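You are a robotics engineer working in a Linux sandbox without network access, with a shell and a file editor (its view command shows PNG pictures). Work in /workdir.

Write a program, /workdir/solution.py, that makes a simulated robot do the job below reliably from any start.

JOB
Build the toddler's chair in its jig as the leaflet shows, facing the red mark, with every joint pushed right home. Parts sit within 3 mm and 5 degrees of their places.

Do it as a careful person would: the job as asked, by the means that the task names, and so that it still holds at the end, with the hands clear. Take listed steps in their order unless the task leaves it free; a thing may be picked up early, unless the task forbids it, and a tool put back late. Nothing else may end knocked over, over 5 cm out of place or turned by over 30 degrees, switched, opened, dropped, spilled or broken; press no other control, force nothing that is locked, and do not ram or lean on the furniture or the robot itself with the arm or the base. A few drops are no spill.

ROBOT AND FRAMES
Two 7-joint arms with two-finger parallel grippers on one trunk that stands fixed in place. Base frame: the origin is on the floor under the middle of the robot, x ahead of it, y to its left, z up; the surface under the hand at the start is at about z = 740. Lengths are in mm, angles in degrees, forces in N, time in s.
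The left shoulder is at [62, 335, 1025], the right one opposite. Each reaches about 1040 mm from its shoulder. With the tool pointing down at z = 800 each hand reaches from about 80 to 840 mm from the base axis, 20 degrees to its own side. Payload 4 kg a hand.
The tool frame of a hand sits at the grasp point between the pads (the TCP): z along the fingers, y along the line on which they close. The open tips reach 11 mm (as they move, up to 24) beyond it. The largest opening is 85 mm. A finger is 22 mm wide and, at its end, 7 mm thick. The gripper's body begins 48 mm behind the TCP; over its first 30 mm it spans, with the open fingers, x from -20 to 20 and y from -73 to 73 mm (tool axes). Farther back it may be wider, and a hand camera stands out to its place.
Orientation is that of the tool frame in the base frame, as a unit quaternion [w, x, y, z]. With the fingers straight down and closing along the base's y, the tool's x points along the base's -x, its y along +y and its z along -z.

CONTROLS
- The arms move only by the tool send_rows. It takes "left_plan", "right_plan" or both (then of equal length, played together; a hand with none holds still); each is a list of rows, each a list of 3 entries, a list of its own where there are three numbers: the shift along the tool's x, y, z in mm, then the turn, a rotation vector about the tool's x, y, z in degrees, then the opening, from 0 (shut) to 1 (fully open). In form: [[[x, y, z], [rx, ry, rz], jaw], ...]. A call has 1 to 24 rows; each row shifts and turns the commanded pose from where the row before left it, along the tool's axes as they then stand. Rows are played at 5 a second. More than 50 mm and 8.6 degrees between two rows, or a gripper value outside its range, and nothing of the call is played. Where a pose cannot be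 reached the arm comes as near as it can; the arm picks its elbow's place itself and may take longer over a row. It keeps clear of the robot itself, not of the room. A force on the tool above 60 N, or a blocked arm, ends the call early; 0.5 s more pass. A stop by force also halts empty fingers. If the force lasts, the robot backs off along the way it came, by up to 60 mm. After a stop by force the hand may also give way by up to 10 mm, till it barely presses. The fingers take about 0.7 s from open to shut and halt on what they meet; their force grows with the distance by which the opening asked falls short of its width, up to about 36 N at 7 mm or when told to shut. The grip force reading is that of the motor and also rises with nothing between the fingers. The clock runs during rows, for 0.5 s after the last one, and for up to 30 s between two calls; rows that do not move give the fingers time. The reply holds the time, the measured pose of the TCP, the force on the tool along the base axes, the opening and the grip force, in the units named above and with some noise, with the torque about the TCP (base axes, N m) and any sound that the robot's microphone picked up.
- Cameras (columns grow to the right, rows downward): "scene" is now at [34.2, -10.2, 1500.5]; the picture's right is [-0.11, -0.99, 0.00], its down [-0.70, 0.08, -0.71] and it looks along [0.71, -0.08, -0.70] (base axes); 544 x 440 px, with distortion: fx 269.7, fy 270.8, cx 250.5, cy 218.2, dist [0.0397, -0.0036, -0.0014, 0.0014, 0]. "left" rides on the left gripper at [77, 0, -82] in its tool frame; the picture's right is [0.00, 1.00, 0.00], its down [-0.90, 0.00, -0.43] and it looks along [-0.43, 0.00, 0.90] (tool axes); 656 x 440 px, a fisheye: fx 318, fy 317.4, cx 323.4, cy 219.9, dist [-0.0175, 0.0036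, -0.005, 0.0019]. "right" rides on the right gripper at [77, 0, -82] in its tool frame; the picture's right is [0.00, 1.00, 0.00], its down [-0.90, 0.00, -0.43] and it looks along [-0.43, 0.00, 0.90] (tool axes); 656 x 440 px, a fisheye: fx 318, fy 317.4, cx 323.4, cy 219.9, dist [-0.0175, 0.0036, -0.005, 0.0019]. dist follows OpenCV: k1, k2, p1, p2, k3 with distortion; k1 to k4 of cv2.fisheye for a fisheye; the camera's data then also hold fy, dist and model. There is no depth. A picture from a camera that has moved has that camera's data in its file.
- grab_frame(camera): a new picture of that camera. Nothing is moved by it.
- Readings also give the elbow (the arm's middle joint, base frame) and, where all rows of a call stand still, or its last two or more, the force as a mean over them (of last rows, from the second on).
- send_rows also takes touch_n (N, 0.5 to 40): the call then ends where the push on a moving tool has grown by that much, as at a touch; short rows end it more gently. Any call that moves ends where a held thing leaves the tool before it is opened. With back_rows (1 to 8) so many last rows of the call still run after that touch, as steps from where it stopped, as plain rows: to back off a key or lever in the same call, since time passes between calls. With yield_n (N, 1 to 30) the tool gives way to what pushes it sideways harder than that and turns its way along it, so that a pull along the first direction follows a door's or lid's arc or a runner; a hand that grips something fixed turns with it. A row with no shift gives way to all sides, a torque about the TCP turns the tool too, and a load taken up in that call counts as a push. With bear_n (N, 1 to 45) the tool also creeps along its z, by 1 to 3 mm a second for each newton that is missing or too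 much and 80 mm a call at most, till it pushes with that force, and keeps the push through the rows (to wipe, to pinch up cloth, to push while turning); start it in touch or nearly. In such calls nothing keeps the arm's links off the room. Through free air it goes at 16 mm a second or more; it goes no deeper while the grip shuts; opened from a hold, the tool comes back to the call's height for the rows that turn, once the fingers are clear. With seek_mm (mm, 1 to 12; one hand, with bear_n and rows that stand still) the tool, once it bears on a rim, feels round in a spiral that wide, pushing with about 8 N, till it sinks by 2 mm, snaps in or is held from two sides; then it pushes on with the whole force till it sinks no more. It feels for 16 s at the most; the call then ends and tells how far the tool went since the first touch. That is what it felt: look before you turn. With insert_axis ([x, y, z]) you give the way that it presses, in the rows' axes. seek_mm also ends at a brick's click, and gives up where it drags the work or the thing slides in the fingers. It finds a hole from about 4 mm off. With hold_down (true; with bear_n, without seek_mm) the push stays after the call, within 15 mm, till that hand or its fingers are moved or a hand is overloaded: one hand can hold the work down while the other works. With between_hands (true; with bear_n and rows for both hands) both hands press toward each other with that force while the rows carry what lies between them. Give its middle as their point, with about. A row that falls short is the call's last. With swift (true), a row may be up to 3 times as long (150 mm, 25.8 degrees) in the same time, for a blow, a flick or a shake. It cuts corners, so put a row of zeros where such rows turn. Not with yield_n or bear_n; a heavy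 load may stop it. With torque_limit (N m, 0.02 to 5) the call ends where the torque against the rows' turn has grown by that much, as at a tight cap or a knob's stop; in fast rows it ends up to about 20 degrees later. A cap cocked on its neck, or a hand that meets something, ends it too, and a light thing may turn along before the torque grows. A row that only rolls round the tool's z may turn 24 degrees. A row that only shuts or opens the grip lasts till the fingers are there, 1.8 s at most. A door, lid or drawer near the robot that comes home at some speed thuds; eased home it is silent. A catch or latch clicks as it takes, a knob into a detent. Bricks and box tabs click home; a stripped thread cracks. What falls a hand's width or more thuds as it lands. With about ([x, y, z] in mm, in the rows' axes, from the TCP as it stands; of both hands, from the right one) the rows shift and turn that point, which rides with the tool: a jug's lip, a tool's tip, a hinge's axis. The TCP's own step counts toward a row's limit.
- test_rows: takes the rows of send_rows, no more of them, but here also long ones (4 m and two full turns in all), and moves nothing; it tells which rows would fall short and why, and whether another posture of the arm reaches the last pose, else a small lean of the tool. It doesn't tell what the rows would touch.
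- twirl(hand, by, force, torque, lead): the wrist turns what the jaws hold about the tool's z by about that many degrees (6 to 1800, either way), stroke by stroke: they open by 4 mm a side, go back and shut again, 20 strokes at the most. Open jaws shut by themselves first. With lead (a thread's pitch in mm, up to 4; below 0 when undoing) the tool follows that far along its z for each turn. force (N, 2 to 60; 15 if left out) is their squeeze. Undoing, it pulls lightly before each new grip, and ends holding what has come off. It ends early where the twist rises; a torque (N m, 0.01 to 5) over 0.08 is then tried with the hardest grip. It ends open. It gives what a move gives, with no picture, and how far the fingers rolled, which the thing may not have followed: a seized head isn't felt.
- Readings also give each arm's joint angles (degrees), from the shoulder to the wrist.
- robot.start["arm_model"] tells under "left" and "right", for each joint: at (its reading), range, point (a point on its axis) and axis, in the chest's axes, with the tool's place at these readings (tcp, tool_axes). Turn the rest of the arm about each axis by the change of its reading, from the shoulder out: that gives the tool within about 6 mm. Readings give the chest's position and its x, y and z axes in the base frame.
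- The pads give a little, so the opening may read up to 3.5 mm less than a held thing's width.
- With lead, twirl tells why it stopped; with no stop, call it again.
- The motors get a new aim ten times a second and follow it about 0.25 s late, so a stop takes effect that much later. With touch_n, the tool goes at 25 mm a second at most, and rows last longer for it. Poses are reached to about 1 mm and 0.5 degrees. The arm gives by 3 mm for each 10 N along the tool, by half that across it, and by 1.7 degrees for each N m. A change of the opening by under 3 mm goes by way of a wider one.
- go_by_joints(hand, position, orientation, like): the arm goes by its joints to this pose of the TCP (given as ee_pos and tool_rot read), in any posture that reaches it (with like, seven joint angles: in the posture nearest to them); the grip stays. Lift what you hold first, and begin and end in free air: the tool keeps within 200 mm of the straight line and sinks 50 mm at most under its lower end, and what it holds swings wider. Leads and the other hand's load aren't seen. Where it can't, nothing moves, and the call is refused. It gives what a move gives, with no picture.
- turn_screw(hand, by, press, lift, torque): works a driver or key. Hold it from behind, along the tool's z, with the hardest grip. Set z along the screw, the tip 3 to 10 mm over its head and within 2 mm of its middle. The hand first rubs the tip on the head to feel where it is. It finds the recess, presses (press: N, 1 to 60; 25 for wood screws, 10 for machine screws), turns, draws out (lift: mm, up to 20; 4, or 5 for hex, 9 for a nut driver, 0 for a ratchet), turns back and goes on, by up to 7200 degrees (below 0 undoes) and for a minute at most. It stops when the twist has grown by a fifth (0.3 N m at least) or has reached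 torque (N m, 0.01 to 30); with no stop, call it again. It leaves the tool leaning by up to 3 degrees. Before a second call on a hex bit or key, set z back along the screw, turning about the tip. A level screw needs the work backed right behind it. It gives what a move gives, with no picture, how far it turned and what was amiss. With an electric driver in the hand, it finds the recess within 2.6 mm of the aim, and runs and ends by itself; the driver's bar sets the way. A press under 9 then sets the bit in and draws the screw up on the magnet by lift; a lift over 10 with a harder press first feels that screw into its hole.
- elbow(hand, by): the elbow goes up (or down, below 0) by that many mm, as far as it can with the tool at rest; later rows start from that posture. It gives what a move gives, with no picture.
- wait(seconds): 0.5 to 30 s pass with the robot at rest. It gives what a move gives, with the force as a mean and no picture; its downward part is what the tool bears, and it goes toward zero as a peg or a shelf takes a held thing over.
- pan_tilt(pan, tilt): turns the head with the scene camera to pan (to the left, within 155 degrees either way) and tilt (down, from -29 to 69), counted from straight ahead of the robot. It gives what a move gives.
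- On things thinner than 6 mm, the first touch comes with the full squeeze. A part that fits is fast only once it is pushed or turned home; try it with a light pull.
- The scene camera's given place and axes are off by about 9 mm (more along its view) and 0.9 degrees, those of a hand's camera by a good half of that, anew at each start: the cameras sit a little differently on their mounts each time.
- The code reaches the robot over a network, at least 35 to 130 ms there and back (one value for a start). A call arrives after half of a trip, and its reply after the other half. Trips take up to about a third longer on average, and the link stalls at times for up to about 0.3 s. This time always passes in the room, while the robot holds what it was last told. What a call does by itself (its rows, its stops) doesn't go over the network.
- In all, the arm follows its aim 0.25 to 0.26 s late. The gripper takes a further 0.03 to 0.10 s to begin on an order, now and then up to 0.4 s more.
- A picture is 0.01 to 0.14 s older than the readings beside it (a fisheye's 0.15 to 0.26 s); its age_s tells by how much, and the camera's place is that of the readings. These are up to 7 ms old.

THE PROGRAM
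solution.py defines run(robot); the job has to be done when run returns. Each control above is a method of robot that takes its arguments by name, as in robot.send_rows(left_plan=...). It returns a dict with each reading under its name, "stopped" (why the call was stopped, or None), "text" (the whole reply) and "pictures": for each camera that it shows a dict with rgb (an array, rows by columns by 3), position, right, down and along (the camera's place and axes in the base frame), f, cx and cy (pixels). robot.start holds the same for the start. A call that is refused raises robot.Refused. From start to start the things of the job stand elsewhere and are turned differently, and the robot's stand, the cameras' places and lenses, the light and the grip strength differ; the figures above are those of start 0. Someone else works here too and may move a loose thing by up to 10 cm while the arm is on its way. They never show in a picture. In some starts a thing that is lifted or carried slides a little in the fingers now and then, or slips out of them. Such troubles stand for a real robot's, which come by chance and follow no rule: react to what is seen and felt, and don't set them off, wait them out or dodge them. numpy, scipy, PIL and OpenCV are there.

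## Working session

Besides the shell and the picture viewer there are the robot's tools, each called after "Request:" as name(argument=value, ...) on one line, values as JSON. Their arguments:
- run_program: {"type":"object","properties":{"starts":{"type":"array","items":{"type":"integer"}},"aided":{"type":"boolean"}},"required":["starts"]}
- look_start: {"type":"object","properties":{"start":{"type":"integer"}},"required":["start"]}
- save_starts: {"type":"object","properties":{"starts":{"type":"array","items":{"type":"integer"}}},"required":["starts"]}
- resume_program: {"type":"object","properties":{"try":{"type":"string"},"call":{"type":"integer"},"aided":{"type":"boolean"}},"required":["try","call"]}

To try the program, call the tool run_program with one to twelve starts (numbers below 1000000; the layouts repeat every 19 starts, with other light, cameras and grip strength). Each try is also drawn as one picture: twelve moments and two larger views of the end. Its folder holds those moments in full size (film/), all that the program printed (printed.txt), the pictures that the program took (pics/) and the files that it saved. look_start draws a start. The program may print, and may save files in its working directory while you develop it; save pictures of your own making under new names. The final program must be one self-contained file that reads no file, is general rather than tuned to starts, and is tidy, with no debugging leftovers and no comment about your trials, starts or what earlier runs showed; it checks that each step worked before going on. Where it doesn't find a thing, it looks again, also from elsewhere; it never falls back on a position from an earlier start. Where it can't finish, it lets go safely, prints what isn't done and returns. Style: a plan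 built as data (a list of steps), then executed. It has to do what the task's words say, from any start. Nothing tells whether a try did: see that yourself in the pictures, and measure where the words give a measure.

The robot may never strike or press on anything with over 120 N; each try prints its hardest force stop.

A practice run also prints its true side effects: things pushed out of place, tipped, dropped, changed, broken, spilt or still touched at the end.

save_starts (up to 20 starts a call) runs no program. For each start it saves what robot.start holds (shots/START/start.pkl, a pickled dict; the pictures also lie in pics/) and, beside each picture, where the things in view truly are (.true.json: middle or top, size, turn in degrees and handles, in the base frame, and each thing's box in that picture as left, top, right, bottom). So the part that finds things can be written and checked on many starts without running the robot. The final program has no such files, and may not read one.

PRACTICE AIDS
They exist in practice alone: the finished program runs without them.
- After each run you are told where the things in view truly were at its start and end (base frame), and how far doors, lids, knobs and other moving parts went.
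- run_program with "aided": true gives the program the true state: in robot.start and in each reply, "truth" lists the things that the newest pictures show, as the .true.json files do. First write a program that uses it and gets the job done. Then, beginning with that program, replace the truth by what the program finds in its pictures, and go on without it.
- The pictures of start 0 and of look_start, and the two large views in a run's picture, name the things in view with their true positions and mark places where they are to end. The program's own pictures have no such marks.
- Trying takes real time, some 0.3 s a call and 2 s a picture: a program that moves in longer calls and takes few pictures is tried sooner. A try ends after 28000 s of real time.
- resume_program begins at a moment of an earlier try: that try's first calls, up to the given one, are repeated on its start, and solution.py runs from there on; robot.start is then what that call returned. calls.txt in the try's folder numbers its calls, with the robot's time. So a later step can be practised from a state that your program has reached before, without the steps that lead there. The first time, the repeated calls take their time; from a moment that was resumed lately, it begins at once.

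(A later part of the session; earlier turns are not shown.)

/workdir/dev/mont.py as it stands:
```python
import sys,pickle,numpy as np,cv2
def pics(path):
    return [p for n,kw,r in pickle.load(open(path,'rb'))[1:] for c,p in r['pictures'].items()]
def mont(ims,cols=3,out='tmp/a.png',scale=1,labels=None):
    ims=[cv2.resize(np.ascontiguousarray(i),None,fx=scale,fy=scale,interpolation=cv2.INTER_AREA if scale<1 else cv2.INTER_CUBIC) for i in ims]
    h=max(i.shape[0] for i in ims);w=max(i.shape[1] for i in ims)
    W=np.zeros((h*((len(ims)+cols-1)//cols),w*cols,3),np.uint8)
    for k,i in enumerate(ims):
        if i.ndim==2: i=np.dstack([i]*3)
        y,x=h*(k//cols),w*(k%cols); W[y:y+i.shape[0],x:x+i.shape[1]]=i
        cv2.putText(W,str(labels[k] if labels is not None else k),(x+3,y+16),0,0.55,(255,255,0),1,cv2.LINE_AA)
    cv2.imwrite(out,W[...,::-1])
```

```bash
cd /workdir; cat src/h_grasp.py
```

```text
# ---------------------------------------------------------------------------- choosing grasps

ACROSS = {"x": turn(z=90), "y": np.eye(4), "z": turn(x=90)}

# For each kind: the axes across which it is gripped and its width there; then, each with its cost,
# the spots along its x, those along its z, and how far the pads reach past the spot.
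RAIL_HOLDS = [("y", 18, {0: 0, 25: 2, 50: 6}, {17: 0}, {12: 0, 4: 2, -4: 4}),
              ("z", 34, {0: 0, 58: 7}, {17: 0}, {5: 0, 0: 2})]
HOLDS = {
    "leg": [("xy", 38, {0: 0}, {102: 0, 120: 2, 65: 3, 28: 3}, {14: 0, -4: 4})],
    "plain rail": RAIL_HOLDS,
    "pinned rail": RAIL_HOLDS,
    "board": [("y", 56, {0: 0, 15: 3, 35: 8, 65: 16}, {8: 0}, {5: 0, 1: 1.5})],
    "peg": [("xy", 12, {0: 0}, {39: 0, 15: 0, 47: 2, 7: 2}, {8: 0, 3: 1}),
            ("z", 54, {0: 8}, {27: 0}, {4: 0})],
    "post": [("xy", 28, {0: 0}, {152: 0, 110: 3, 75: 6}, {10: 0, -2: 4})],
    "slat": [("y", 8, {0: 0, 12: 1, 24: 2, 36: 4}, {19: 0}, {12: 0, 2: 2}),
             ("z", 24, {0: 0, 20: 2, 40: 4}, {19: 0}, {1.5: 0, -2: 4})],
    "top rail": [("y", 24, {0: 0, 20: 1, 40: 4}, {26: 0}, {16: 0, 2: 2}),
                 ("z", 52, {0: 0, 20: 3}, {26: 0}, {8: 0, 0: 2})],
}
LEAST_GAP = 1.0
ASIDE, SHOVE = "aside", "shove"


@dataclass(eq=False)
class Step:
    """One part to be set in one place."""
    name: str
    kind: str
    place: np.ndarray   # in the plan: from the middle of the jig's plate
    depth: float        # how far the part sinks from meeting its joint till it is home
    early: float = 0.0  # how far short of home the fingers may let go where they have no room

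    def in_jig(self, jig):
        return replace(self, place=jig.pose @ shift(z=PLATE) @ self.place)


@dataclass(eq=False)
class Grasp:
    """The tool's pose in the frame of a part, and the part's width there."""
    pose: np.ndarray
    width: float
    cost: float = 0.0


@dataclass(eq=False)
class Approach:
    """The hand looks from lookout, swings to entry, goes straight to tool and leaves by exit."""
    lookout: Stance
    entry: Stance
    tool: np.ndarray
    exit: np.ndarray
    opening: float
    cost: float


@dataclass(eq=False)
class Carry:
    """One hand takes one part to the place of a step."""
    hand: Hand
    body: Body
    grasp: Grasp
    skew: tuple
    pick: Approach
    step: Step
    put: Approach


@functools.cache
def grasps_of(kind):
    grasps = []
    for axes, width, along_x, along_z, bites in HOLDS[kind]:
        probes = probes_of(hand_shape(width - 8))
        behind_pads = probes[probes[:, 2] < finger_reach(width) - 47]
        along_x = {sign * x: cost for x, cost in along_x.items() for sign in (1, -1)}
        pitches = np.arange(0, 360, 7.5)
        for axis, x, z, bite, pitch, flip in itertools.product(axes, along_x, along_z, bites, pitches, (0, 180)):
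            skew = np.radians(abs((pitch + 45) % 90 - 45))
            tip = (bite - 11 * np.sin(skew)) / np.cos(skew)
            pose = shift(x, 0, z) @ ACROSS[axis] @ turn(y=pitch) @ turn(z=flip) @ shift(z=tip - finger_reach(width))
            if SHAPES[kind].distance(apply(pose, behind_pads)).min() > 0:
                grasps.append(Grasp(pose, width, along_x[x] + along_z[z] + bites[bite]))
    return grasps


def shoves(body, middle, direction, z):
    """Grasps that set the finger tips, at height z, just before a body, to shove it along a line through middle."""
    across = body.pose[:3, 1] * np.sign(body.pose[0, 1])
    square = np.degrees(np.arctan2(across[1], across[0])) if lean_of(body.pose) < 5 else 0.0
    slants = (35, 25, 45, 55, 15) if z > TABLE_Z + 10 else (55, 45, 35, 0)
    stances = [(46, 0)] + [(0, heading) for heading in (20, -20, 40, -40, 55, -55, 90, -90)]
    for (width, heading), slant, flip in itertools.product(stances, slants, (90, 270)):
        tool = turn(z=square + heading - 90) @ turn(x=slant) @ turn(z=flip) @ DOWN
        fingers = apply(tool, probes_of(finger_shape(width + 14, 1.5)))
        spot = np.r_[middle[:2], z] - fingers[fingers[:, 2] < fingers[:, 2].min() + 0.1].mean(0) - 170 * direction
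        for _ in range(12):
            spot += direction * (gap_to(fingers + spot, [body], 60) - 3)
        if gap_to(fingers[fingers[:, 2] < fingers[:, 2].min() + 25] + spot, [body], 5) < 4:
            yield Grasp(shift(*spot) @ tool, width)


def symmetries(kind):
    """The turns that leave a part as it was."""
    yaws = {"leg": (0,), "post": (0,), "peg": (0, 90, 180, 270)}.get(kind, (0, 180))
    turns = [turn(z=yaw) for yaw in yaws]
    if kind in ("plain rail", "board", "slat", "peg"):
        turns += [pose @ shift(z=SHAPES[kind].high[2]) @ turn(x=180) for pose in turns]
    return turns


def slant_of(tool):
    """The angle between the fingers and straight down."""
    return 180 - lean_of(tool)


def way_out(hand, tool, body, opening, bodies):
    """The pose straight back from tool where the fingers are clear of body, and the least gap so far."""
    probes, between = probes_of(hand_shape(round(opening))), probes_of(finger_shape(0))
    upward = [unit(UP - tool[2, 1] * tool[:3, 1])] if abs(tool[2, 1]) < 0.7 else []
    for direction in upward + [-tool[:3, 2]]:
        gap = 15.0
        for distance in range(0, 110, 6):
            pose = shift(*direction * distance) @ tool
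            gap = hand.room.gap(apply(pose, probes), bodies, gap)
            if gap < LEAST_GAP or gap_to(apply(pose, probes), [body], 5) < LEAST_GAP:
                break
            if gap_to(apply(pose, between), [body], 15) > 10:
                if hand.stance(pose):
                    return pose, gap
                break
    return None, 0.0


def stance_near(hand, tool, bodies):
    """A stance at the tool pose, drawn toward the shoulder or the wrist as far as reach and room demand."""
    inward, back = unit((shoulder_of(hand.side) - tool[:3, 3]) * [1, 1, 0]), tool[:3, 2] * [-1, -1, 0]
    for offset in (0 * inward, 20 * inward, 40 * inward, 50 * back, 70 * inward, 100 * back):
        stance = hand.stance(shift(*offset) @ tool)
        if stance and hand.room.gap(apply(stance.tool, probes_of(hand_shape(85))), bodies, 10) > 8:
            return stance
    return None


def approach(hand, lookout, entry, tool, leave, opening, gap, bodies):
    """The approach by these poses, if the arm can take them all in one posture."""
    stances = [stance_near(hand, lookout, bodies), *map(hand.stance, (entry, tool, leave))]
    if not all(stances):
        return None
    joints = np.array([stance.joints for stance in stances])
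    if np.ptp(joints, axis=0).max() > 60 or min(hand.arm_gap(q, bodies, hand.other.rest) for q in joints[::2]) < 10:
        return None
    strain = max(0.0, (abs(joints) - JOINT_LIMITS).max() + 10) + max(0.0, 28 - joints[1:, 3].min())
    return Approach(stances[0], stances[1], tool, leave, opening, 8 / (gap + 1) + strain / 8)


def pick_approach(hand, body, grasp, skew):
    """With a skew, a roll and a yaw, the fingers close aslant, and the part rights itself between them."""
    square = body.pose @ grasp.pose
    spot, axis = apply(square, [0, 0, 15]), unit(square[[1, 0, 2], 1] * [1, -1, 0])
    tool = shift(*spot) @ turn(z=skew[1]) @ turn(*skew[0] * axis) @ shift(*-spot) @ square
    if not hand.stance(tool):
        return None
    bodies = hand.room.besides(body)
    for spare, cost in ((14, 0), (7, 3)):
        opening = min(85.0, grasp.width + spare + 0.5 * norm(skew))
        entry, gap = way_out(hand, tool, body, opening, bodies)
        if entry is not None:
            rise = max(40.0, TABLE_Z + LEG_HEIGHT + 45 - entry[2, 3])
            lifted = shift(z=TENON + 12 if body.kind == "post" else 42) @ tool
            way = approach(hand, shift(z=rise) @ entry, entry, tool, lifted, opening, gap, bodies)
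            missed = sum(max(offset_of(tool, miss)) < 20 for miss in hand.room.misses)
            return way and replace(way, cost=way.cost + cost + 8 * missed)
    return None


def put_approach(hand, step, grasp, bodies):
    """The approach that takes a part so held as near to home as the hand has room to go."""
    home, opening = step.place @ grasp.pose, grasp.width + 6
    entry = shift(z=step.depth + 6) @ home
    if not hand.stance(entry):
        return None
    probes = apply(home, probes_of(hand_shape(round(opening))))
    early, gap = None, 15.0
    for height in np.linspace(step.depth + 6, 0, 23):
        here = hand.room.gap(probes + height * UP, bodies, gap)
        if here < (3 if step.kind == "slat" else LEAST_GAP):
            break
        early, gap = height, here
    if early is None or early > step.early:
        return None
    tool = shift(z=early) @ home
    leave, _ = way_out(hand, tool, part(step.kind, shift(z=early) @ step.place), opening, bodies)
    if leave is None:
        return None
    if abs(tool[2, 1]) < 0.7 and entry[2, 3] > leave[2, 3]:
        leave = entry
    # A peg comes by way of the seat's middle, from where it cannot fall off the table.
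    by = (hand.room.jig.middle - step.place[:3, 3]) * [1, 0.6, 0] * (step.kind == "peg" and step.name != ASIDE)
    way = approach(hand, shift(*by + 30 * UP) @ entry, entry, tool, leave, opening, gap, bodies)
    return way and replace(way, cost=way.cost + slant_of(tool) / 10 + early / 6)


def free_places(room, body):
    """Places in the stand or on the table, easy to reach, where a part can be set down for a new grip."""
    others = room.besides(body)
    for holder, yaw in itertools.product(room.holders, (0, 90, 180, 270)):
        if holder.kind == body.kind and not any(holder.overlaps(other) for other in others if other in room.loose):
            depth = TABLE_Z + STAND_HEIGHT - holder.pose[2, 3]
            yield Step(ASIDE, body.kind, holder.pose @ turn(z=yaw), depth, depth - 18)
    attitudes = [] if body.kind in ("post", "peg") else [np.eye(4)]
    if lean_of(body.pose) > 45:
        sides = [turn(x=90), turn(x=-90)] + ([turn(y=90), turn(y=-90)] if body.kind in SQUARE else [turn(x=180)])
        attitudes.append(max(sides, key=lambda side: side[2, :3] @ body.pose[2, :3]))
    bare, corner, (x, y, _) = np.ones((1800, 1100), np.uint8), np.array([200, -900]), room.jig.middle
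    for piece in pieces_of(others):
        cv2.fillConvexPoly(bare, cv2.convexHull(np.round(piece[:, :2] - corner).astype(np.int32)), 0)
    clearance = cv2.distanceTransform(bare, cv2.DIST_L2, 3)
    spots = np.array([(x + dx, y + dy) for dx in range(-130, 200, 10) for dy in range(-540, 481, 10)])
    for attitude, yaw, side in itertools.product(attitudes, (90, 0, 180, 270, 45, 135, 225, 315), (1, -1)):
        pose = resting(body.kind, turn(z=yaw) @ attitude, TABLE_Z).pose
        outlines = spots[:, None] + apply(pose, body.shape.edge_points[::3])[:, :2]
        gaps = sample(clearance, outlines - corner).min(1) * (outlines[..., 0].min(1) > x - 155)
        handy = [500, 280 * side * np.sign(body.middle[1] - y)]
        best = np.argmax(np.where(gaps > 12, 8 * np.minimum(gaps, 55) - norm(spots - handy, axis=1), -np.inf))
        if gaps[best] > 12:
            yield Step(ASIDE, body.kind, shift(*spots[best]) @ pose, 4, 4)


def skews_of(body):
    """The rolls and yaws by which the fingers may close askew on a part."""
    upright = lean_of(body.pose) < 8
    most = {"post": 0, "peg": 0, "slat": 0, "leg": 10, "board": 15}.get(body.kind, 35) if upright else 30
    rolls = [(roll, 0) for roll in range(-most, most + 1, 5 if upright else 10)]
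    return rolls + ([] if upright else list(itertools.product((-20, 0, 20), (-25, 25))))


@contextlib.contextmanager
def imagined(bodies, move):
    """Takes the bodies to be moved, for the time being."""
    poses = [body.pose for body in bodies]
    for body in bodies:
        body.pose = move @ body.pose
    try:
        yield
    finally:
        for body, pose in zip(bodies, poses):
            body.pose = pose


class Planner:
    """Chooses the hand, the part and the grasp for a step."""

    def __init__(self, room):
        self.room, self.picks = room, {}

    def pick(self, hand, body, grasp, skew):
        key = hand, body.pose.tobytes(), grasp, skew
        if key not in self.picks:
            self.picks[key] = pick_approach(hand, body, grasp, skew)
        return self.picks[key]

    def direct(self, step, parts):
        """The cheapest way for one hand to carry one of the parts to the step's place, or None."""
        room = self.room
        put_for = functools.cache(lambda hand, same, grasp, body: put_approach(hand, same, grasp, room.besides(body)))
        alike = [replace(step, place=step.place @ symmetry) for symmetry in symmetries(step.kind)]
        options = []
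        for body, grasp in itertools.product(parts, grasps_of(step.kind)):
            taken = slant_of(body.pose @ grasp.pose)
            for same, hand in itertools.product(alike, room.hands) if taken < 80 else []:
                given = slant_of(same.place @ grasp.pose)
                cost = grasp.cost + taken / 20 + given / 10 + max(0.0, -hand.side * body.middle[1]) / 100
                if given < 95:
                    options += [(cost + abs(roll) / 3 + abs(yaw) / 2, hand, body, grasp, (roll, yaw), same)
                                for roll, yaw in skews_of(body)]
        best, least = None, np.inf
        for cost, hand, body, grasp, skew, same in sorted(options, key=lambda option: option[0]):
            if cost + 2 > least:
                break
            pick = self.pick(hand, body, grasp, skew)
            put = pick and put_for(hand, same, grasp, body)
            if put:
                total = cost + pick.cost + put.cost + abs(pick.lookout.joints - put.lookout.joints).max() / 120
                if total < least:
                    best, least = Carry(hand, body, grasp, skew, pick, same, put), total
        return best

    def shove(self, body, offset):
        """A carry that shoves the rack or a lying part over the table by offset, or None."""
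        room, move = self.room, shift(*offset)
        group = room.group_of(body)
        others, shares = room.besides(*group), np.linspace(0, 1, 12)
        points = np.vstack([apply(member.pose, probes_of(member.shape)) for member in group])
        gaps = [gap_to(points + share * offset, others, 5) for share in shares]
        if min(gaps) < min(gaps[0], 4) - 1:
            return None
        whole, z = joined(group), max(group[-1].middle[2] - 9 * (len(group) == 1), points[:, 2].min() + 3)
        for grasp, hand in itertools.product(shoves(group[-1], body.middle, unit(offset), z), room.hands):
            pick = pick_approach(hand, whole, grasp, (0, 0))
            probes = apply(grasp.pose, probes_of(hand_shape(grasp.width + 14)))
            if pick and all(gap_to(probes + share * offset + z * UP, others, 5) > 2 for share in shares for z in (0, 25)):
                poses = (move @ pose for pose in (pick.lookout.tool, pick.entry.tool, pick.tool, pick.entry.tool))
                put = approach(hand, *poses, pick.opening, 10, others)
                if put and abs(put.entry.joints - pick.entry.joints).max() < 70:
                    return Carry(hand, body, grasp, (0, 0), pick, Step(SHOVE, body.kind, move @ body.pose, 0), put)
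        return None

    def draw_near(self, step):
        """The shortest shove of the rack that brings all its slats well within reach for the step, or None.

        A slat that is gripped aslant wedges in its slot, so the fingers have to reach it squarely.
        """
        rack = self.room.rack
        group = self.room.group_of(rack) if rack and step.kind == "slat" else []
        if len(group) < 2:
            return None
        inward = -rack.pose[:3, 1] * np.sign(rack.pose[0, 1])
        for spare, distance, veer in itertools.product((25, 5), range(40, 240, 20), (0, 8, -8, 16, -16)):
            offset = distance * apply(turn(z=veer), inward)
            carry = self.shove(rack, offset)
            with imagined(group, shift(*offset - spare * inward)):
                if carry and all(self.direct(step, [slat]) for slat in group[1:]):
                    return carry
        return None

    def by_stop(self, step, parts):
        """A carry to a place from where there is one to the step's place; else into the open."""
        halfway = None
        for body in parts:
            for stop in free_places(self.room, body):
                carry = self.direct(stop, [body])
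                with imagined([body], stop.place @ inverse(body.pose)):
                    if carry and self.direct(step, [body]):
                        return carry
                if not any(max(offset_of(stop.place, used)) < 30 for used in self.room.stops):
                    halfway = halfway or carry and (carry, stop)
        if halfway:
            self.room.stops.append(halfway[1].place)
        return halfway and halfway[0]

    def shove_clear(self, parts):
        """A shove that takes a part that cannot be gripped into the open."""
        room, options = self.room, []
        for body, distance, heading in itertools.product(parts, (45, 90), range(0, 360, 20)):
            offset = apply(turn(z=heading), [distance, 0, 0])
            points = apply(body.pose, probes_of(body.shape)) + offset
            standing = lean_of(body.pose) < 45 and body.kind in SQUARE + ("slat",)
            if not standing and points[:, 0].min() > room.jig.middle[0] - 150:
                far = max(0.0, body.middle[0] + offset[0] - 650)
                options.append((far / 3 - gap_to(points, room.besides(body), 70), body, offset))
        options.sort(key=lambda option: option[0])
        return next(filter(None, (self.shove(body, offset) for _, body, offset in options)), None)

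    def carry(self, step, parts):
        """The next carry on the way of one of the parts to the step's place, or None."""
        return (self.direct(step, parts) or self.draw_near(step)
                or self.by_stop(step, parts) or self.shove_clear(parts))
```

```bash
cd /workdir; cat src/d_search.py; cat src/b_parts.py
```

```text
class TopView:
    """Level slices through a patch of the room, put together from several views."""
    CELL = 2.0

    def __init__(self, views, centre, half_size):
        self.views, self.slices = views, {}
        self.grid = self.cells(*half_size) + centre

    def cells(self, half_x, half_y):
        x, y = (self.CELL * np.arange(-(half // self.CELL), half // self.CELL + 1) for half in (half_x, half_y))
        return np.stack(np.meshgrid(x, y), -1)

    def slice_at(self, z):
        """The edges and the wood colour that the views agree on at height z."""
        z = round(z)
        if z not in self.slices:
            points = np.dstack([self.grid, np.full(self.grid.shape[:2], z)])
            total, weights = 0.0, 0.0
            for view in self.views:
                pixels = view.project(points)
                steep = np.clip(unit(view.eye - points)[..., 2] - 0.35, 0, 1)
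                weight = (sample(view.clear, pixels) * steep)[..., None]
                total += weight * np.dstack([edge_field(sample(view.tone, pixels)), sample(view.wood, pixels)])
                weights += weight
            mean = (total / (weights + 0.1)).astype(np.float32)
            mean[..., 2] **= 2
            self.slices[z] = cv2.split(mean)
        return self.slices[z]

    def search(self, body, levels, count):
        """A body that is given resting at x = y = 0, at its likeliest places."""
        colour = {"jig": 0.0, "leaflet": 0.0, "stand": 0.3}.get(body.kind, 1.0)
        period = 360 if lean_of(body.pose) > 45 else 90 if body.kind in SQUARE + ("jig", "leaflet") else 180
        span = norm(apply(body.pose, body.shape.corners)[:, :2], axis=1).max()
        cells = self.cells(span + 10, span + 10)
        sections = [np.clip(0.5 - body.distance(np.dstack([cells, np.full(cells.shape[:2], z - 2.5)])) / 3, 0, 1)
                    for z in levels]
        best, best_yaw = np.full(self.grid.shape[:2], -9.0), np.zeros(self.grid.shape[:2])
        for yaw in np.linspace(-period / 2, period / 2, int(np.radians(period) * span / 5) + 3, endpoint=False):
            warp = cv2.getRotationMatrix2D((len(cells) // 2,) * 2, -yaw, 1)
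            merit = 0.0
            for z, section in zip(levels, sections):
                inside = cv2.warpAffine(section, warp, section.shape)
                rim = cv2.dilate(inside, np.ones((7, 7))) - inside
                edges = edge_field(np.dstack([0.15 * inside] * 2))
                kernels = [*cv2.split(edges / norm(edges, axis=2).sum()),
                           colour * (inside / inside.sum() - 0.5 * rim / rim.sum())]
                merit += sum(cv2.filter2D(layer, -1, kernel, borderType=cv2.BORDER_CONSTANT)
                             for layer, kernel in zip(self.slice_at(z), kernels)) / len(levels)
            best_yaw[merit > best] = yaw
            best = np.maximum(best, merit)
        peaks = np.argwhere(best == cv2.dilate(best, np.ones((13, 13))))
        peaks = sorted(map(tuple, peaks), key=lambda cell: -best[cell])[:count]
        return [body.at(shift(*self.grid[cell]) @ turn(z=best_yaw[cell]) @ body.pose) for cell in peaks]


def mean_colour(points, views, layer, bodies=()):
    """The mean of a colour layer of the views over those of the points that they see."""
    values = [sample(getattr(view, layer), view.project(points))[view.sees(points, bodies)] for view in views]
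    values = np.concatenate(values)
    return values.sum() / (len(values) + 1)


def facing_the_mark(jig, views):
    """The jig turned so that its -x side has the red mark, and how red that side is."""
    mark = np.array([(x, y, PLATE + 1) for x in (-128, -118, -108) for y in range(-45, 46, 5)])
    turned = [jig.at(jig.pose @ turn(z=yaw)) for yaw in (0, 90, 180, 270)]
    redness = [mean_colour(apply(body.pose, mark), views, "red") for body in turned]
    return turned[int(np.argmax(redness))], max(redness)


def find_jig(views):
    """The jig as the best single view shows it, or None."""
    found, best = None, 0.3
    for view in views:
        sought = part("jig", shift(z=TABLE_Z))
        levels = [TABLE_Z + PLATE + SOCKET]
        for jig in TopView([view], (620, 0), (360, 560)).search(sought, levels, 2):
            jig = fit(jig, [view], [10, 10, 10, 1, 1, 5])
            jig, redness = facing_the_mark(jig, [view])
            merit, amount = agreement(jig, [view])
            if redness > 0.1 and merit * amount / (amount + 100) > best:
                found, best = jig.at(levelled(jig.pose, TABLE_Z)), merit * amount / (amount + 100)
    return found


def calibrate(jig, views):
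    """Sets the errors of the cameras' mounts so that all views agree on the jig, and returns it."""
    mounts = list(dict.fromkeys(view.mount for view in views))
    spread = np.r_[20, 20, 1, 5, np.tile(MOUNT_SPREAD, len(mounts))]

    def adopt(values):
        for mount, error in zip(mounts, values[4:].reshape(-1, 6)):
            mount.error = error.copy()
        return jig.pose @ shift(*values[:3]) @ turn(z=values[3])

    def misses(values):
        pose = adopt(values)
        off = [(view.project(apply(pose, points)) - pixels).ravel() for view, points, pixels in marks]
        return np.concatenate(off + [values / spread])

    for reach in (18, 8):
        marks = []
        for view in views:
            seen = settle(jig, [view], [reach, reach, 1.5 * reach, 0, 0, 2], tries=600)
            seen = fit(seen, [view], [10, 10, 10, 1, 1, 3])
            points = Outline(view, seen).points[::10]
            marks.append((view, points, view.project(apply(seen.pose, points))))
        start = np.concatenate([np.zeros(4)] + [mount.error for mount in mounts])
        jig = jig.at(adopt(least_squares(misses, start, loss="soft_l1", x_scale=spread).x))
    return fit(jig, views, [5, 5, 1, 0, 0, 2], reaches=(4, 3, 2, 2), mounts=mounts)


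def lookalikes(body):
    """The bodies that rest as this one does and differ from it only in slots, grooves or pins."""
    options = [body]
    if body.kind in ("leg", "post"):
        options = [body.at(body.pose @ turn(z=yaw)) for yaw in (0, 90, 180, 270)]
    if body.kind == "leg":
        options += [leg.at(leg.pose @ shift(z=LEG_HEIGHT) @ turn(y=180)) for leg in options]
    if body.kind in ("plain rail", "pinned rail"):
        options = [part("plain rail", body.pose), part("pinned rail", body.pose)]
        if lean_of(body.pose) > 45:
            options.append(part("pinned rail", body.pose @ shift(z=RAIL_HEIGHT) @ turn(y=180)))
    return options


def identify(body, views, others, margin=0.0):
    """The body, or a lookalike of it for which the views hold more evidence by that margin."""
    options = [body, *lookalikes(body)]
    if len(options) == 2:
        return body
    return max(options, key=lambda option: evidence(option, views, others) + margin * (option is body))


def find_kit(views, jig):
    """The parts of the kit and their holders, as far as the views show them."""
    top = TopView(views, (jig.middle[0] + 130, jig.middle[1]), (370, 600))
    found = []
    for kind, count, foot in KIT:
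        sought, levels = part(kind, shift(z=TABLE_Z + foot)), OUTLINE_LEVELS[kind]
        stands = [body for body in found if body.kind == "stand" and kind in ("post", "peg")]
        rivals = [body for body in [jig, *found] if body not in stands]
        options = []
        for body in top.search(sought, TABLE_Z + foot + np.array(levels), count + 16):
            held = all(stand.distance(body.pose[:3, 3] + 10 * UP) < -8 for stand in stands)
            if len(options) < count + 4 and held and not any(map(body.overlaps, rivals)):
                body = identify(fit(body, views, [4, 4, 0, 0, 0, 4], found), views, found)
                body = fit(body, views, [2, 2, 0, 0, 0, 2], found, (2, 2))
                options.append((evidence(body, views, found), body))
        chosen = []
        for merit, body in sorted(options, key=lambda option: -option[0]):
            if len(chosen) < count and merit > 10 and body.kind == kind and not any(map(body.overlaps, chosen)):
                chosen.append(body)
        found += chosen
    slats = [body for body in found if body.kind == "slat"]
    if slats:
        rack = part("rack", levelled(slats[0].pose, TABLE_Z))
        rack.pose[:2, 3] = np.mean([slat.middle[:2] for slat in slats], 0)
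        found.append(rack)
    return found


def find_wall(views, jig):
    """The wall along the table's right edge, which is the strongest long line on that side."""
    top = TopView(views, (jig.middle[0] + 150, jig.middle[1] - 600), (320, 300))
    lines = -top.slice_at(TABLE_Z)[0].mean(1)
    edge = top.grid[lines > 0.75 * lines.max(), 0, 1].max()
    return part("wall", shift(jig.middle[0], edge - 8))


def resting(kind, attitude, z):
    """A part in that attitude on a surface at height z, with its middle over x = y = 0."""
    pose = attitude @ shift(*-SHAPES[kind].middle)
    return part(kind, shift(z=z - apply(pose, SHAPES[kind].corners)[:, 2].min()) @ pose)


class Clues:
    """The edges in several views that no known body explains."""

    def __init__(self, views, known):
        self.views, self.known, self.fields, self.strokes = views, known, {}, {}
        for view in views:
            fresh = view.clear * (cv2.dilate(view.wood, np.ones((7, 7))) > 0.5)
            for outline in (Outline(view, body, known) for body in known if body.kind != "wall"):
                pixels, normal = outline.drawn(outline.pose)
                ends = pixels[:, None] + normal[:, None, ::-1] * [[2, -2], [-2, 2]]
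                cv2.polylines(fresh, np.round(ends).astype(np.int32), False, 0.1, 3)
            self.fields[view] = cv2.GaussianBlur(edge_field(view.tone) * fresh[..., None], (0, 0), 1.5)
            layers = [cv2.normalize(layer, None, 0, 255, cv2.NORM_MINMAX, cv2.CV_8U) for layer in cv2.split(view.tone)[:2]]
            found = [cv2.createLineSegmentDetector().detect(layer)[0] for layer in layers]
            ends = np.vstack([np.zeros((1, 1, 4))] + [lines for lines in found if lines is not None]).reshape(-1, 2, 2)
            length = norm(ends[:, 1] - ends[:, 0], axis=1) * (sample(fresh, np.linspace(ends[:, 0], ends[:, 1], 9)).mean(0) - 0.3)
            self.strokes[view] = view.rays(ends[np.argsort(-length)[:min(80, (length > 6).sum())]])

    def support(self, views, points, along):
        return np.array([on_edges(self.fields[view], *view.draw(points, along)) for view in views])

    def crossings(self, one, other):
        """The ends of the lines in space that a stroke in one view and a stroke in the other could both show."""
        rays, others = self.strokes[one], self.strokes[other]
        planes, own = (unit(np.cross(ends[:, 0], ends[:, 1])) for ends in (others, rays))
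        depth = planes @ (other.eye - one.eye) / (rays @ planes.T + 1e-9)
        ends = one.eye + np.moveaxis(depth, 2, 0)[..., None] * rays
        off_middle = norm(unit(ends.mean(2) - other.eye) - unit(others.mean(1))[:, None], axis=2)
        overlap = off_middle < 0.7 * norm(others[:, :1] - others[:, 1:], axis=2)
        in_reach = ((ends > [250, -720, TABLE_Z - 3]) & (ends < [1100, 720, TABLE_Z + 320])).all((2, 3))
        length = norm(ends[:, :, 1] - ends[:, :, 0], axis=2)
        return ends[overlap & in_reach & (length < 260) & (abs(planes @ own.T) < 0.99)]

    def lines(self, count):
        """The middles and directions of the best borne out straight edges in space."""
        ends = np.vstack([np.zeros((0, 2, 3))] + [self.crossings(*pair) for pair in itertools.permutations(self.views, 2)])
        ends = ends[ends[:, :, 2].mean(1) > TABLE_Z + 4]
        points, along = np.linspace(ends[:, 0], ends[:, 1], 7, axis=1), unit(ends[:, 1:] - ends[:, :1])
        support = np.sort(self.support(self.views, points, along).mean(2), axis=0)[-4:]
        merit = support[:-1].sum(0) * norm(ends[:, 1] - ends[:, 0], axis=1) ** 0.3
        chosen = []
        for i in np.argsort(-merit)[:40 * count]:
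            middle = points[i, 3]
            new = all(norm(middle - other) > 40 or norm(np.cross(middle - other, way)) > 6 for other, way in chosen)
            if len(chosen) < count and new and gap_to(points[i, 3:4], self.known, 5) > 3:
                chosen.append((middle, along[i, 0]))
        return chosen

    def guesses(self, kind, count, tries=900):
        """Places for a part in any attitude, each with one of its long edges on such a line; the best first."""
        shape, chance, axis = SHAPES[kind], np.random.default_rng(3), UP if kind in SQUARE else np.eye(3)[0]
        anchors = shape.edge_points[(abs(shape.edge_along @ axis) > 0.99) & (shape.edge_angle < 110)]
        sharp = np.flatnonzero(shape.edge_angle < 140)
        marks, found = chance.choice(sharp, 70), []
        for middle, way in self.lines(3 * count):
            onto = Rotation.concatenate([Rotation.align_vectors([sign * way], [axis])[0] for sign in (1, -1)])
            rolls = Rotation.from_rotvec(np.outer(chance.uniform(0, 2 * np.pi, tries), way))
            axes = (rolls * onto[np.arange(tries) % 2]).inv().as_matrix()
            places = middle - chance.choice(anchors, tries)[:, None] @ axes
            views = sorted((view for view in self.views if view.sees(middle[None], self.known)[0]),
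                           key=lambda view: norm(view.eye - middle))[:5]
            support = self.support(views, shape.edge_points[marks] @ axes + places, shape.edge_along[marks] @ axes)
            if len(views) > 1:
                merits = support.mean(2).sum(0) / (len(views) + 1)
                pose = shift(*places[merits.argmax(), 0])
                pose[:3, :3] = axes[merits.argmax()].T
                found.append((merits.max(), part(kind, pose)))
        return [body for _, body in sorted(found, key=lambda guess: -guess[0])[:count]]


def refit(body, views, others, scope=1.0):
    """The body fitted from a rough guess, free to shift and turn in every way."""
    spread = scope * np.array([5, 5, 6, 6, 6, 20] if body.kind in SQUARE else [6, 6, 6, 20, 6, 4])
    body = settle(body, views, spread, others, body.pose @ shift(*body.shape.middle), int(600 * scope ** 3))
    return fit(body, views, [4] * 6, others)


def track_down(body, views, known):
    """The part near a rough guess, and the evidence that a wooden part of that kind is there."""
    seen = fit(identify(refit(body, views, known), views, known), views, [2] * 6, known, (2, 2))
    wooden = mean_colour(apply(seen.pose, seen.shape.skin), views, "wood", known) > 0.3
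    if wooden and seen.kind == body.kind and not any(map(seen.overlaps, known)):
        return seen, evidence(seen, views, known, 0.45)
    return body, -np.inf


def find_stray(lost, views, known):
    """A part that may stand, lie or lean anywhere; None if the views do not show it."""
    options = [track_down(lost, views, known)]
    if options[0][1] < 30 or agreement(options[0][0], views, known)[0] < 0.63:
        options += [track_down(guess, views, known) for guess in Clues(views, known).guesses(lost.kind, 8 + len(views))]
        options.sort(key=lambda option: -option[1])
        options += [track_down(body, views, known) for body, _ in options[:3]]
    found, merit = max(options, key=lambda option: option[1])
    return lengthwise(found, views, known, 100) if merit > 25 and agreement(found, views, known)[0] > 0.56 else None


# ---------------------------------------------------------------------------- the kit

TABLE_Z = 740.0
PLATE, SOCKET = 18.0, 14.0
HALF_PITCH = 95.0
PIN_AT = HALF_PITCH / 3
LEG_HEIGHT, RAIL_HEIGHT, BOARD_HEIGHT, PEG_HEIGHT, SLAT_HEIGHT = 130.0, 34.0, 16.0, 54.0, 38.7
STAND_HEIGHT = 52.0
TENON, GROOVE_FOOT, POST_SHOULDER, POST_HEIGHT = 46.0, 64.0, 181.0, 197.0
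RAIL_FOOT, SEAT = LEG_HEIGHT - RAIL_HEIGHT, LEG_HEIGHT + BOARD_HEIGHT


def pin(low, high, foot=0.0):
    """A square pin with a tapered top, and a tapered foot of the given length."""
    return np.vstack([box(6, 6, (low + foot, high - 4)), box(4, 4, (low, high))])


def frame(outer, inner, z):
    """The four sides of a square ring."""
    return (both_ends(box((inner, outer), outer, z))
            + [box(inner, (inner, outer), z), box(inner, (-outer, -inner), z)])


def leg_pieces():
    """Dovetail slots open toward +x and +y round a square mortise."""
    floor = LEG_HEIGHT - RAIL_HEIGHT
    outlines = [[(-19, -19), (19, -19), (19, -7), (-19, -7)],
                [(9.4, -7), (19, -7), (19, -4.7)],
                [(9.4, 7), (19, 4.7), (19, 19), (9.4, 19)],
                [(6.7, -7), (9.4, -7), (9.4, 9.4), (6.7, 9.4)],
                [(7, 7), (19, 7), (19, 19), (7, 19)]]
    outlines += [[(y, x) for x, y in outline] for outline in outlines[:4]]
    return [box(19, 19, (0, floor))] + [prism(outline, floor, LEG_HEIGHT) for outline in outlines]


def rail_pieces():
    tail = np.vstack([prism([(75.6, -3.9), (75.6, 3.9), (85, -6.2), (85, 6.2)], 4, RAIL_HEIGHT - 4),
                      prism([(75.6, -2), (75.6, 2), (83, -3.8), (83, 3.8)], 0, RAIL_HEIGHT)])
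    return [box(75.6, 9, (0, RAIL_HEIGHT))] + both_ends(tail)


def board_pieces():
    z = (0, BOARD_HEIGHT)
    hole = (HALF_PITCH - 7, HALF_PITCH + 7)
    return ([box(120, (7, 28), z), box(120, (-28, -7), z), box(hole[0], 8, z)]
            + both_ends(box((hole[1], 120), 8, z)))


def post_pieces():
    """The groove opens toward +x."""
    z = (TENON, POST_SHOULDER)
    return [pin(0, TENON + 5, foot=3), pin(POST_SHOULDER, POST_HEIGHT),
            box((-14, 6), 14, z), box(14, (4.6, 14), z), box(14, (-14, -4.6), z),
            box(14, 14, (TENON, GROOVE_FOOT))]


def slat_pieces():
    low, high = SLAT_HEIGHT / 2 - 12, SLAT_HEIGHT / 2 + 12
    end = plank([(51, low), (72, 0), (85.5, 0), (88, 2.5), (88, SLAT_HEIGHT - 2.5),
                 (85.5, SLAT_HEIGHT), (72, SLAT_HEIGHT), (51, high)], 4)
    return [box(51, 4, (low, high))] + both_ends(end)


def top_rail_pieces():
    crown = [(0, 52), (29, 50.5), (54, 47), (86.5, 32), (86.5, 0)]
    end = [(86.5, 0), (119.5, 0), (119.5, 26.5), (117.9, 30.4), (114, 32), (86.5, 32)]
    return [plank(crown + [(-x, z) for x, z in crown], 12)] + both_ends(plank(end, 12))


def rack_pieces():
    """Two walls with three slots each, on a base."""
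    teeth = [box((71, 87), y, (8, 24)) for y in ((-62, -48.5), (-39.5, -4.5), (4.5, 39.5), (48.5, 62))]
    return [box(87, 62, (0, 8))] + [piece for tooth in teeth for piece in both_ends(tooth)]


def jig_pieces():
    """The red mark lies toward -x."""
    socket = frame(31.6, 19.6, (PLATE, PLATE + SOCKET))
    corners = box(HALF_PITCH, HALF_PITCH, 0)[::2]
    return [box(134.6, 134.6, (0, PLATE))] + [side + corner for corner in corners for side in socket]


SHAPES = {
    "leg": Shape(leg_pieces()),
    "plain rail": Shape(rail_pieces()),
    "pinned rail": Shape(rail_pieces() + both_ends(pin(RAIL_HEIGHT, 50) + [PIN_AT, 0, 0])),
    "board": Shape(board_pieces()),
    "peg": Shape([pin(0, PEG_HEIGHT, foot=3)], 1.5, rounding=2.5),
    "post": Shape(post_pieces()),
    "slat": Shape(slat_pieces()),
    "top rail": Shape(top_rail_pieces(), rounding=1.5),
    "jig": Shape(jig_pieces(), 5, rounding=0),
    "stand": Shape([box(122, 27.5, (0, STAND_HEIGHT))], 5),
    "rack": Shape(rack_pieces(), 4),
    "leaflet": Shape([apply(shift(z=1.4) @ turn(y=25), box((0, 2), 210, (0, 297)))], 6),
    "wall": Shape([box(1000, (-200, 0), (0, 2000))], 500),
}

SQUARE = ("leg", "post", "peg")

# The kit as it is laid out: each kind, its number, and the height of its foot over the table.
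KIT = [("stand", 1, 0), ("post", 2, 6), ("leg", 4, 0), ("slat", 3, 8), ("pinned rail", 2, 0),
       ("plain rail", 2, 0), ("top rail", 1, 0), ("board", 4, 0), ("peg", 2, 26), ("leaflet", 1, 0)]

# The heights over its foot at which an upright thing's outline shows best from above.
OUTLINE_LEVELS = {"stand": [52], "post": [181, 140], "leg": [130], "slat": [30], "pinned rail": [34],
                  "plain rail": [34], "top rail": [32], "board": [16], "peg": [52], "leaflet": [4]}


def part(kind, pose):
    return Body(kind, SHAPES[kind], pose)
```

```bash
cd /workdir; cat dev/show.sh; cat dev/h.py; cat dev/rec.py; cat dev/mk.py
```

```text
awk -v a=$2 -v b=$3 '{n=substr($1,2,length($1)-2)+0} n>=a&&n<=b' /workdir/runs/$1/notes.txt | grep -v "\] rack\|\] seen" | sed 's/np.float64//g; s/  */ /g; s/\(\.[0-9][0-9]\)[0-9]*/\1/g' | cut -c1-${4:-135}; echo
import glob,pickle,time,sys,os
for f in sorted(glob.glob('/workdir/src/[a-y]_*.py')): exec(compile(open(f).read(),f,'exec'))
exec(open('/workdir/dev/mont.py').read())
np.set_printoptions(precision=2,suppress=True,linewidth=160)
def tool_of(r,h):
    q=r[h+'_tool_rot'];T=shift(*r[h+'_ee_pos']);T[:3,:3]=Rotation.from_quat([*q[1:],q[0]]).as_matrix();return T
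def load_views(path,mounts):
    V=[];last=None
    for n,kw,r in pickle.load(open(path,'rb')):
        if 'time_s' in r: last=r
        if n=='start': continue
        for c,p in r.get('pictures',{}).items():
            if c=='scene': continue
            v=View(p,mounts[c],tool_of(last,c),last[c+'_opening']); v.hand=c; v.reading=last; v.truth=r.get('truth'); V.append(v)
    return V
def overlay(v,bodies,zoom=3,crop=True,others=(),size=None):
    im=cv2.resize(v.rgb,None,fx=zoom,fy=zoom,interpolation=cv2.INTER_CUBIC);A=[]
    for b in bodies:
        o=Outline(v,b,[x for x in [*bodies,*others] if x is not b])
        if not len(o.points): continue
        px,_=o.drawn(b.pose);px=(px+.5)*zoom-.5;A.append(px)
        for p,c in zip(px,o.contour): cv2.circle(im,(int(round(p[0])),int(round(p[1]))),1 if zoom>1.5 else 0,(0,255,255) if c else (255,0,255),-1)
    if crop and A:
        A=np.vstack(A);lo=np.maximum(A.min(0)-8*zoom,0).astype(int);hi=(A.max(0)+8*zoom).astype(int);im=im[lo[1]:hi[1],lo[0]:hi[0]]
        if im.shape[0]>im.shape[1]: im=np.rot90(im)
    if size:
        k=min(size[0]/im.shape[1],size[1]/im.shape[0]); im=cv2.resize(np.ascontiguousarray(im),None,fx=k,fy=k,interpolation=cv2.INTER_AREA)
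    return im
def B(kind,x,y,z,yaw): return Body(kind,SHAPES[kind],shift(x,y,z)@turn(z=yaw))
def desc(b): return f"{b.kind} {b.pose[:3,3]} yaw {np.degrees(np.arctan2(b.pose[1,0],b.pose[0,0])):.2f} lean {lean_of(b.pose):.2f}"
def dimfit(make,d0,pose,views,others=(),spread=(3,3,0,0,0,2),its=4):
    """fits dimensions by moving the sampled edge points with the nearest corners"""
    from scipy.optimize import minimize
    d=np.array(d0,float);b=Body('x',Shape(make(*d)),pose)
    def sc(d,b):
        bb=Body('x',Shape(make(*d)),b.pose);bb=fit(bb,views,spread,others,reaches=(2,2));return agreement(bb,views,others)[0],bb
    best,b=sc(d,b)
    for st in (1,0.5,0.25)[:its]:
        for i in range(len(d)):
            for sg in (1,-1):
                moved=False
                while True:
                    e=d.copy();e[i]+=sg*st;s,bb=sc(e,b)
                    if s>best: best,b,d,moved=s,bb,e,True
                    else: break
                if moved: break
    print('dims',d,'score',round(best,3),desc(b));return b
import json
NAMES={'slotted leg':'leg','plain rail':'plain rail','pinned rail':'pinned rail','seat board':'board','square peg':'peg','grooved post':'post'}
def truth_bodies(things): return [B(NAMES[t['name']],*t['centre'][:2],t['foot_top_z'][0],t['yaw']) for t in things]
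def start_truth(s):
    seen={}
    for f in glob.glob(f'/workdir/shots/{s}/pics/*.true.json'):
        for t in json.load(open(f))['things']: seen[(t['name'],tuple(t['centre']))]=t
    return truth_bodies(seen.values())
def start_views(s):
    st=pickle.load(open(f'/workdir/shots/{s}/start.pkl','rb'))
    return [View(st['pictures'][h],Mount(),tool_of(st,h),85) for h in ('left','right')]
def load_run(d,mounts=None):
    """log, views (each with .call) of a recorded try"""
    mounts=mounts or {'left':Mount(),'right':Mount()}
    L=pickle.load(open(d+'/log.pkl','rb'));files={c:sorted(glob.glob(f'{d}/pics/*_{c}.png'),key=lambda f:int(os.path.basename(f).split('_')[0])) for c in ('left','right','scene')}
    V=[]
    for i,(n,kw,r) in enumerate(L):
        if 'time_s' in r: last=r
        for c,p in r.get('pictures',{}).items():
            f=files[c].pop(0)
            if c=='scene': continue
            p=dict(p,rgb=cv2.imread(f)[...,::-1].copy())
            v=View(p,mounts[c],tool_of(last,c),min(85,max(0,last[c+'_opening']))); v.hand=c; v.reading=last; v.truth=r.get('truth'); v.call=i; v.tool=tool_of(last,c); V.append(v)
    return L,V,mounts
def load_cal(s):
    cal=pickle.load(open('/workdir/tmp/cal.pkl','rb'))
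    d=[d for d in cal if d.endswith(f'start{s}')][0]
    L,V,M=load_run('/workdir/'+d)
    for h in M: M[h].error=cal[d][1][h]
    return L,V,Body('jig',SHAPES['jig'],cal[d][0])
DEBUG=False
def fake_room(s):
    class R: pass
    r=R(); r.start=pickle.load(open(f'/workdir/shots/{s}/start.pkl','rb')); room=Room(r)
    room.bodies=[part(k,p) for k,p in pickle.load(open(f'/workdir/tmp/kit{s}.pkl','rb'))]
    room.jig=jig=room.bodies[0]; T=start_truth(s)
    if s in (6,14): room.bodies=[b for b in room.bodies if b.kind!='leaflet']+[part('leaflet',jig.pose@shift(280,200))]
    for b in room.bodies:
        if b.kind=='post': b.pose=min(T,key=lambda x:norm(x.middle-b.middle)).pose
    room.loose=[b for b in room.bodies if b.kind in HOLDS]
    return room,parts_of_plan(room)
def cdesc(c): return f"{c.hand.name[0]} s{slant_of(c.pick.tool):.0f}/{slant_of(c.put.tool):.0f} r{c.skew[0]},{c.skew[1]} g{c.grasp.cost} e{c.put.tool[2,3]-(c.step.place@c.grasp.pose)[2,3]:.0f}"
def plan_view(bodies,k=0.5,marks=()):
    im=np.full((int(850*k),int(1300*k),3),255,np.uint8)
    P=lambda p:np.stack([(600-p[...,1])*k,(1130-p[...,0])*k],-1).astype(np.int32)
    for b in bodies:
        for pc in b.shape.pieces: cv2.polylines(im,[cv2.convexHull(P(apply(b.pose,pc)))],True,(200,100,0) if b.kind in HOLDS else (0,0,160),1)
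    for sd in (1,-1): cv2.circle(im,tuple(map(int,P(shoulder_of(sd)))),int(728*k),(0,200,0),1)
    for m in marks: cv2.circle(im,tuple(map(int,P(np.array(m)))),5,(255,0,0),-1)
    return im
def load(d):
    L,V,M=load_run(d); N=[(c,k['state']) for c,k in pickle.load(open(d+'/notes.pkl','rb')) if 'state' in k]
    M['right'].error=np.array(N[-1][1]['mounts'][0]);M['left'].error=np.array(N[-1][1]['mounts'][1])
    return L,{v.call:v for v in V},N
NAMES.update({'ladder slat':'slat','arched top rail':'top rail'})
def room_at(L,N,call):
    class R: pass
    r=R(); r.start=[x[2] for x in L[:call+1] if 'time_s' in x[2]][-1]; room=Room(r)
    st=[s for c,s in N if c<=call][-1]
    room.bodies=[part(k,np.array(p)) for k,p,l in st['bodies']]; room.loose=[b for b,x in zip(room.bodies,st['bodies']) if x[2] is True]; room.jig=room.bodies[0]
    for h,m in zip(room.hands,st['mounts']): h.mount.error=np.array(m)
    room.built={n:room.bodies[i] for n,i in st.get('built',{}).items()}; room.holders=[part(k,np.array(p)) for k,p in st.get('holders',[])]; room.rack=next((b for b in room.bodies if b.kind=='rack'),None)
    return room,parts_of_plan(room)
def note(*a,**k): print(*a)
def off(a, b): return np.r_[a[:3, 3] - b[:3, 3], b[:3,:3] @ turn_of(inverse(b) @ a)]
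exec(open('/workdir/dev/relief.py').read())
def drop_case(n,kinds=None):
    global STATES
    if 'STATES' not in globals(): STATES=pickle.load(open('/workdir/tmp/states.pkl','rb'))
    g=np.random.default_rng(n); s=n%19; k=g.choice([i for i,st in enumerate(PLAN) if not kinds or st.kind in kinds])
    room,steps=fake_room(s); bs,i,H=STATES[s][k]
    room.bodies=[part(a,p) for a,p,l in bs]; room.loose=[b for b,x in zip(room.bodies,bs) if x[2]]; room.jig=room.bodies[0]; room.holders=[part(*h) for h in H]
    room.built=dict(enumerate(b for b in room.besides(*room.loose) if b.kind in HOLDS))
    b=room.bodies[i]; st=steps[k]; room.remove(b); R=Relief(room.bodies,2000)
    while True:
        share=0 if g.random()<0.5 else g.random()
        xy=(b.middle+share*(part(st.kind,st.place).middle-b.middle))[:2]+g.normal(0,70 if b.kind in SQUARE else 35,2)
        yaw=g.uniform(0,360) if b.kind in SQUARE else np.degrees(np.arctan2(b.pose[1,0],b.pose[0,0]))+g.normal(0,20)
        roll=0 if b.kind=='board' or 'rail' in b.kind and g.random()<0.4 else g.choice([90,-90])
        att=turn(z=yaw)@turn(x=roll)@turn(z=90*g.integers(4)*(b.kind in SQUARE))
        c=resting(b.kind,att,TABLE_Z); c.pose=shift(*xy)@c.pose; d=R.rest(c)
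        tilt=norm(turn_of(inverse(c.pose)@d.pose))
        if tilt<(30 if b.kind!='peg' else 22) and xy[0]>room.jig.middle[0]-170 and d.middle[2]<935: break
    room.lay(d); return room,st,d,tilt
def notes_of(d,key): return {c:k[key] for c,k in pickle.load(open(d+'/notes.pkl','rb')) if key in k}
def calls(L,a,b):
    for i in range(a,b+1):
        n,kw,r=L[i]; h=kw.get('hand') or kw.get('camera') or ('left' if 'left_plan' in kw else 'right')
        if 'time_s' in r and n!='grab_frame': print(i,n[:7],h[0],round(r['time_s']),np.round(r[h+'_ee_pos']),'F',r[h+'_ft_force'],'T',r[h+'_torque'],'op',r[h+'_opening'],(r['stopped'] or '')[:70],r.get('heard') or '')


import pickle, time, traceback
_run = run
class _Rec:
    def __init__(s, robot):
        s._r=robot; s.start=robot.start; s.Refused=robot.Refused; s.log=[('start',{},s.lean(robot.start))]; s.t=0; s.by=collections.Counter()
    def lean(s,r):
        r=dict(r); r['pictures']={c:{k:v for k,v in p.items() if k!='rgb'} for c,p in r.get('pictures',{}).items()}; return r
    def __getattr__(s,n):
        def f(**kw):
            t=time.time(); r=getattr(s._r,n)(**kw); s.t+=time.time()-t; s.by[n]+=time.time()-t; s.log.append((n,kw,s.lean(r))); return r
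        return f
NOTES=[]; LOG=open('notes.txt','w')
def note(*a, **k):
    if a:
        print(f'[{len(REC.log)-1}]', *a, file=LOG, flush=True)
        if a[0].startswith('TROUBLE'): print(f'[{len(REC.log)-1}]', *a)
    if k: NOTES.append((len(REC.log)-1,k))
def run(robot):
    global REC
    np.set_printoptions(precision=1,suppress=True,linewidth=160)
    REC=_Rec(robot); t=time.time()
    try: _run(REC)
    except Exception: print(traceback.format_exc(limit=-3)); print(traceback.format_exc(),file=LOG,flush=True)
    finally:
        pickle.dump(REC.log,open('log.pkl','wb')); pickle.dump(NOTES,open('notes.pkl','wb'))
        print('real',round(time.time()-t),{k:round(v) for k,v in REC.by.items()},'cpu',round(time.process_time()),'MB',__import__('resource').getrusage(0).ru_maxrss//1000,file=LOG,flush=True)

def off(a, b):
    return np.r_[a[:3, 3] - b[:3, 3], b[:3,:3] @ turn_of(inverse(b) @ a)]
def truth_off(body):
    T = [r['truth'] for n, kw, r in REC.log if r.get('truth')]
    T = [t for t in (T[-1] if T else []) if body.kind.split()[0] in t['name']]
    if not T: return ''
    t = min(T, key=lambda t: norm(t['centre'] - body.middle))
    return f"true {t['centre'] - body.middle} tilt {t['tilt']}"
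def cdesc(c): return f"{c.hand.name[0]} s{slant_of(c.pick.tool):.0f}/{slant_of(c.put.tool):.0f} r{c.skew[0]},{c.skew[1]} g{c.grasp.cost} e{c.put.tool[2,3]-(c.step.place@c.grasp.pose)[2,3]:.0f}"
def state_of(room):
    return dict(bodies=[(b.kind, b.pose.tolist(), b in room.loose) for b in room.bodies], mounts=[h.mount.error.tolist() for h in room.hands], built={n: room.bodies.index(b) for n, b in room.built.items()}, lost=[(b.kind, b.pose.tolist()) for b in room.lost], holders=[(b.kind, b.pose.tolist()) for b in room.holders], rack_home=room.rack and room.rack_home.tolist())
def start(room):
    if not RESUME: return survey(room)
    room.bodies = [part(k, np.array(p)) for k, p, l in RESUME['bodies']]
    room.loose = [b for b, x in zip(room.bodies, RESUME['bodies']) if x[2]]
    room.jig = room.bodies[0]
    room.built = {n: room.bodies[i] for n, i in RESUME['built'].items()} if 'built' in RESUME else dict(zip([s.name for s in PLAN], [b for b in room.besides(*room.loose) if b.kind in HOLDS]))
    room.lost, room.holders = ([part(k, np.array(p)) for k, p in RESUME.get(key, [])] for key in ('lost', 'holders'))
    room.rack = next(b for b in room.bodies if b.kind == 'rack'); room.rack_home = np.array(RESUME.get('rack_home', room.rack.pose))
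    for h, m in zip(room.hands, RESUME['mounts']): h.mount.error = np.array(m)

_swing = Hand.swing
_rng = np.random.default_rng()
def _torture(self, stance):
    if self.load and _rng.random() < TORTURE * min(1, norm(stance.tool[:3, 3] - self.tool[:3, 3]) / 400):
        mid = self.joints + _rng.random() * (stance.joints - self.joints)
        tool = arm_at(self.side, mid)[0]
        if tool[0, 3] > self.room.jig.middle[0] - 60 - 60 * (self.load.kind not in SQUARE):
            with contextlib.suppress(Refused): _swing(self, Stance(tool, mid))
            fallen, self.load = self.held, None
            self.grip(min(85, self.opening + 7)); self.grip(0)
            note('let fall', fallen.kind, fallen.middle)
            raise Slipped(fallen)
    _swing(self, stance)
Hand.swing = _torture
"""mk.py [run_dir step_name_or_index] builds a dev solution.py"""
import sys,glob,pickle
s=''.join(open(f).read() for f in sorted(glob.glob('/workdir/src/[a-y]_*.py')))
res=None
if len(sys.argv)>1:
    N=[(c,k['state']) for c,k in pickle.load(open(sys.argv[1]+'/notes.pkl','rb')) if 'state' in k]
    c,res=[x for x in N if x[0]<=int(sys.argv[2])][-1]; print('state of call',c)
open('/workdir/solution.py','w').write(s+open('/workdir/dev/rec.py').read()+f'\nTORTURE={__import__("os").environ.get("TORTURE",0)}\nRESUME={res!r}\n')
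```

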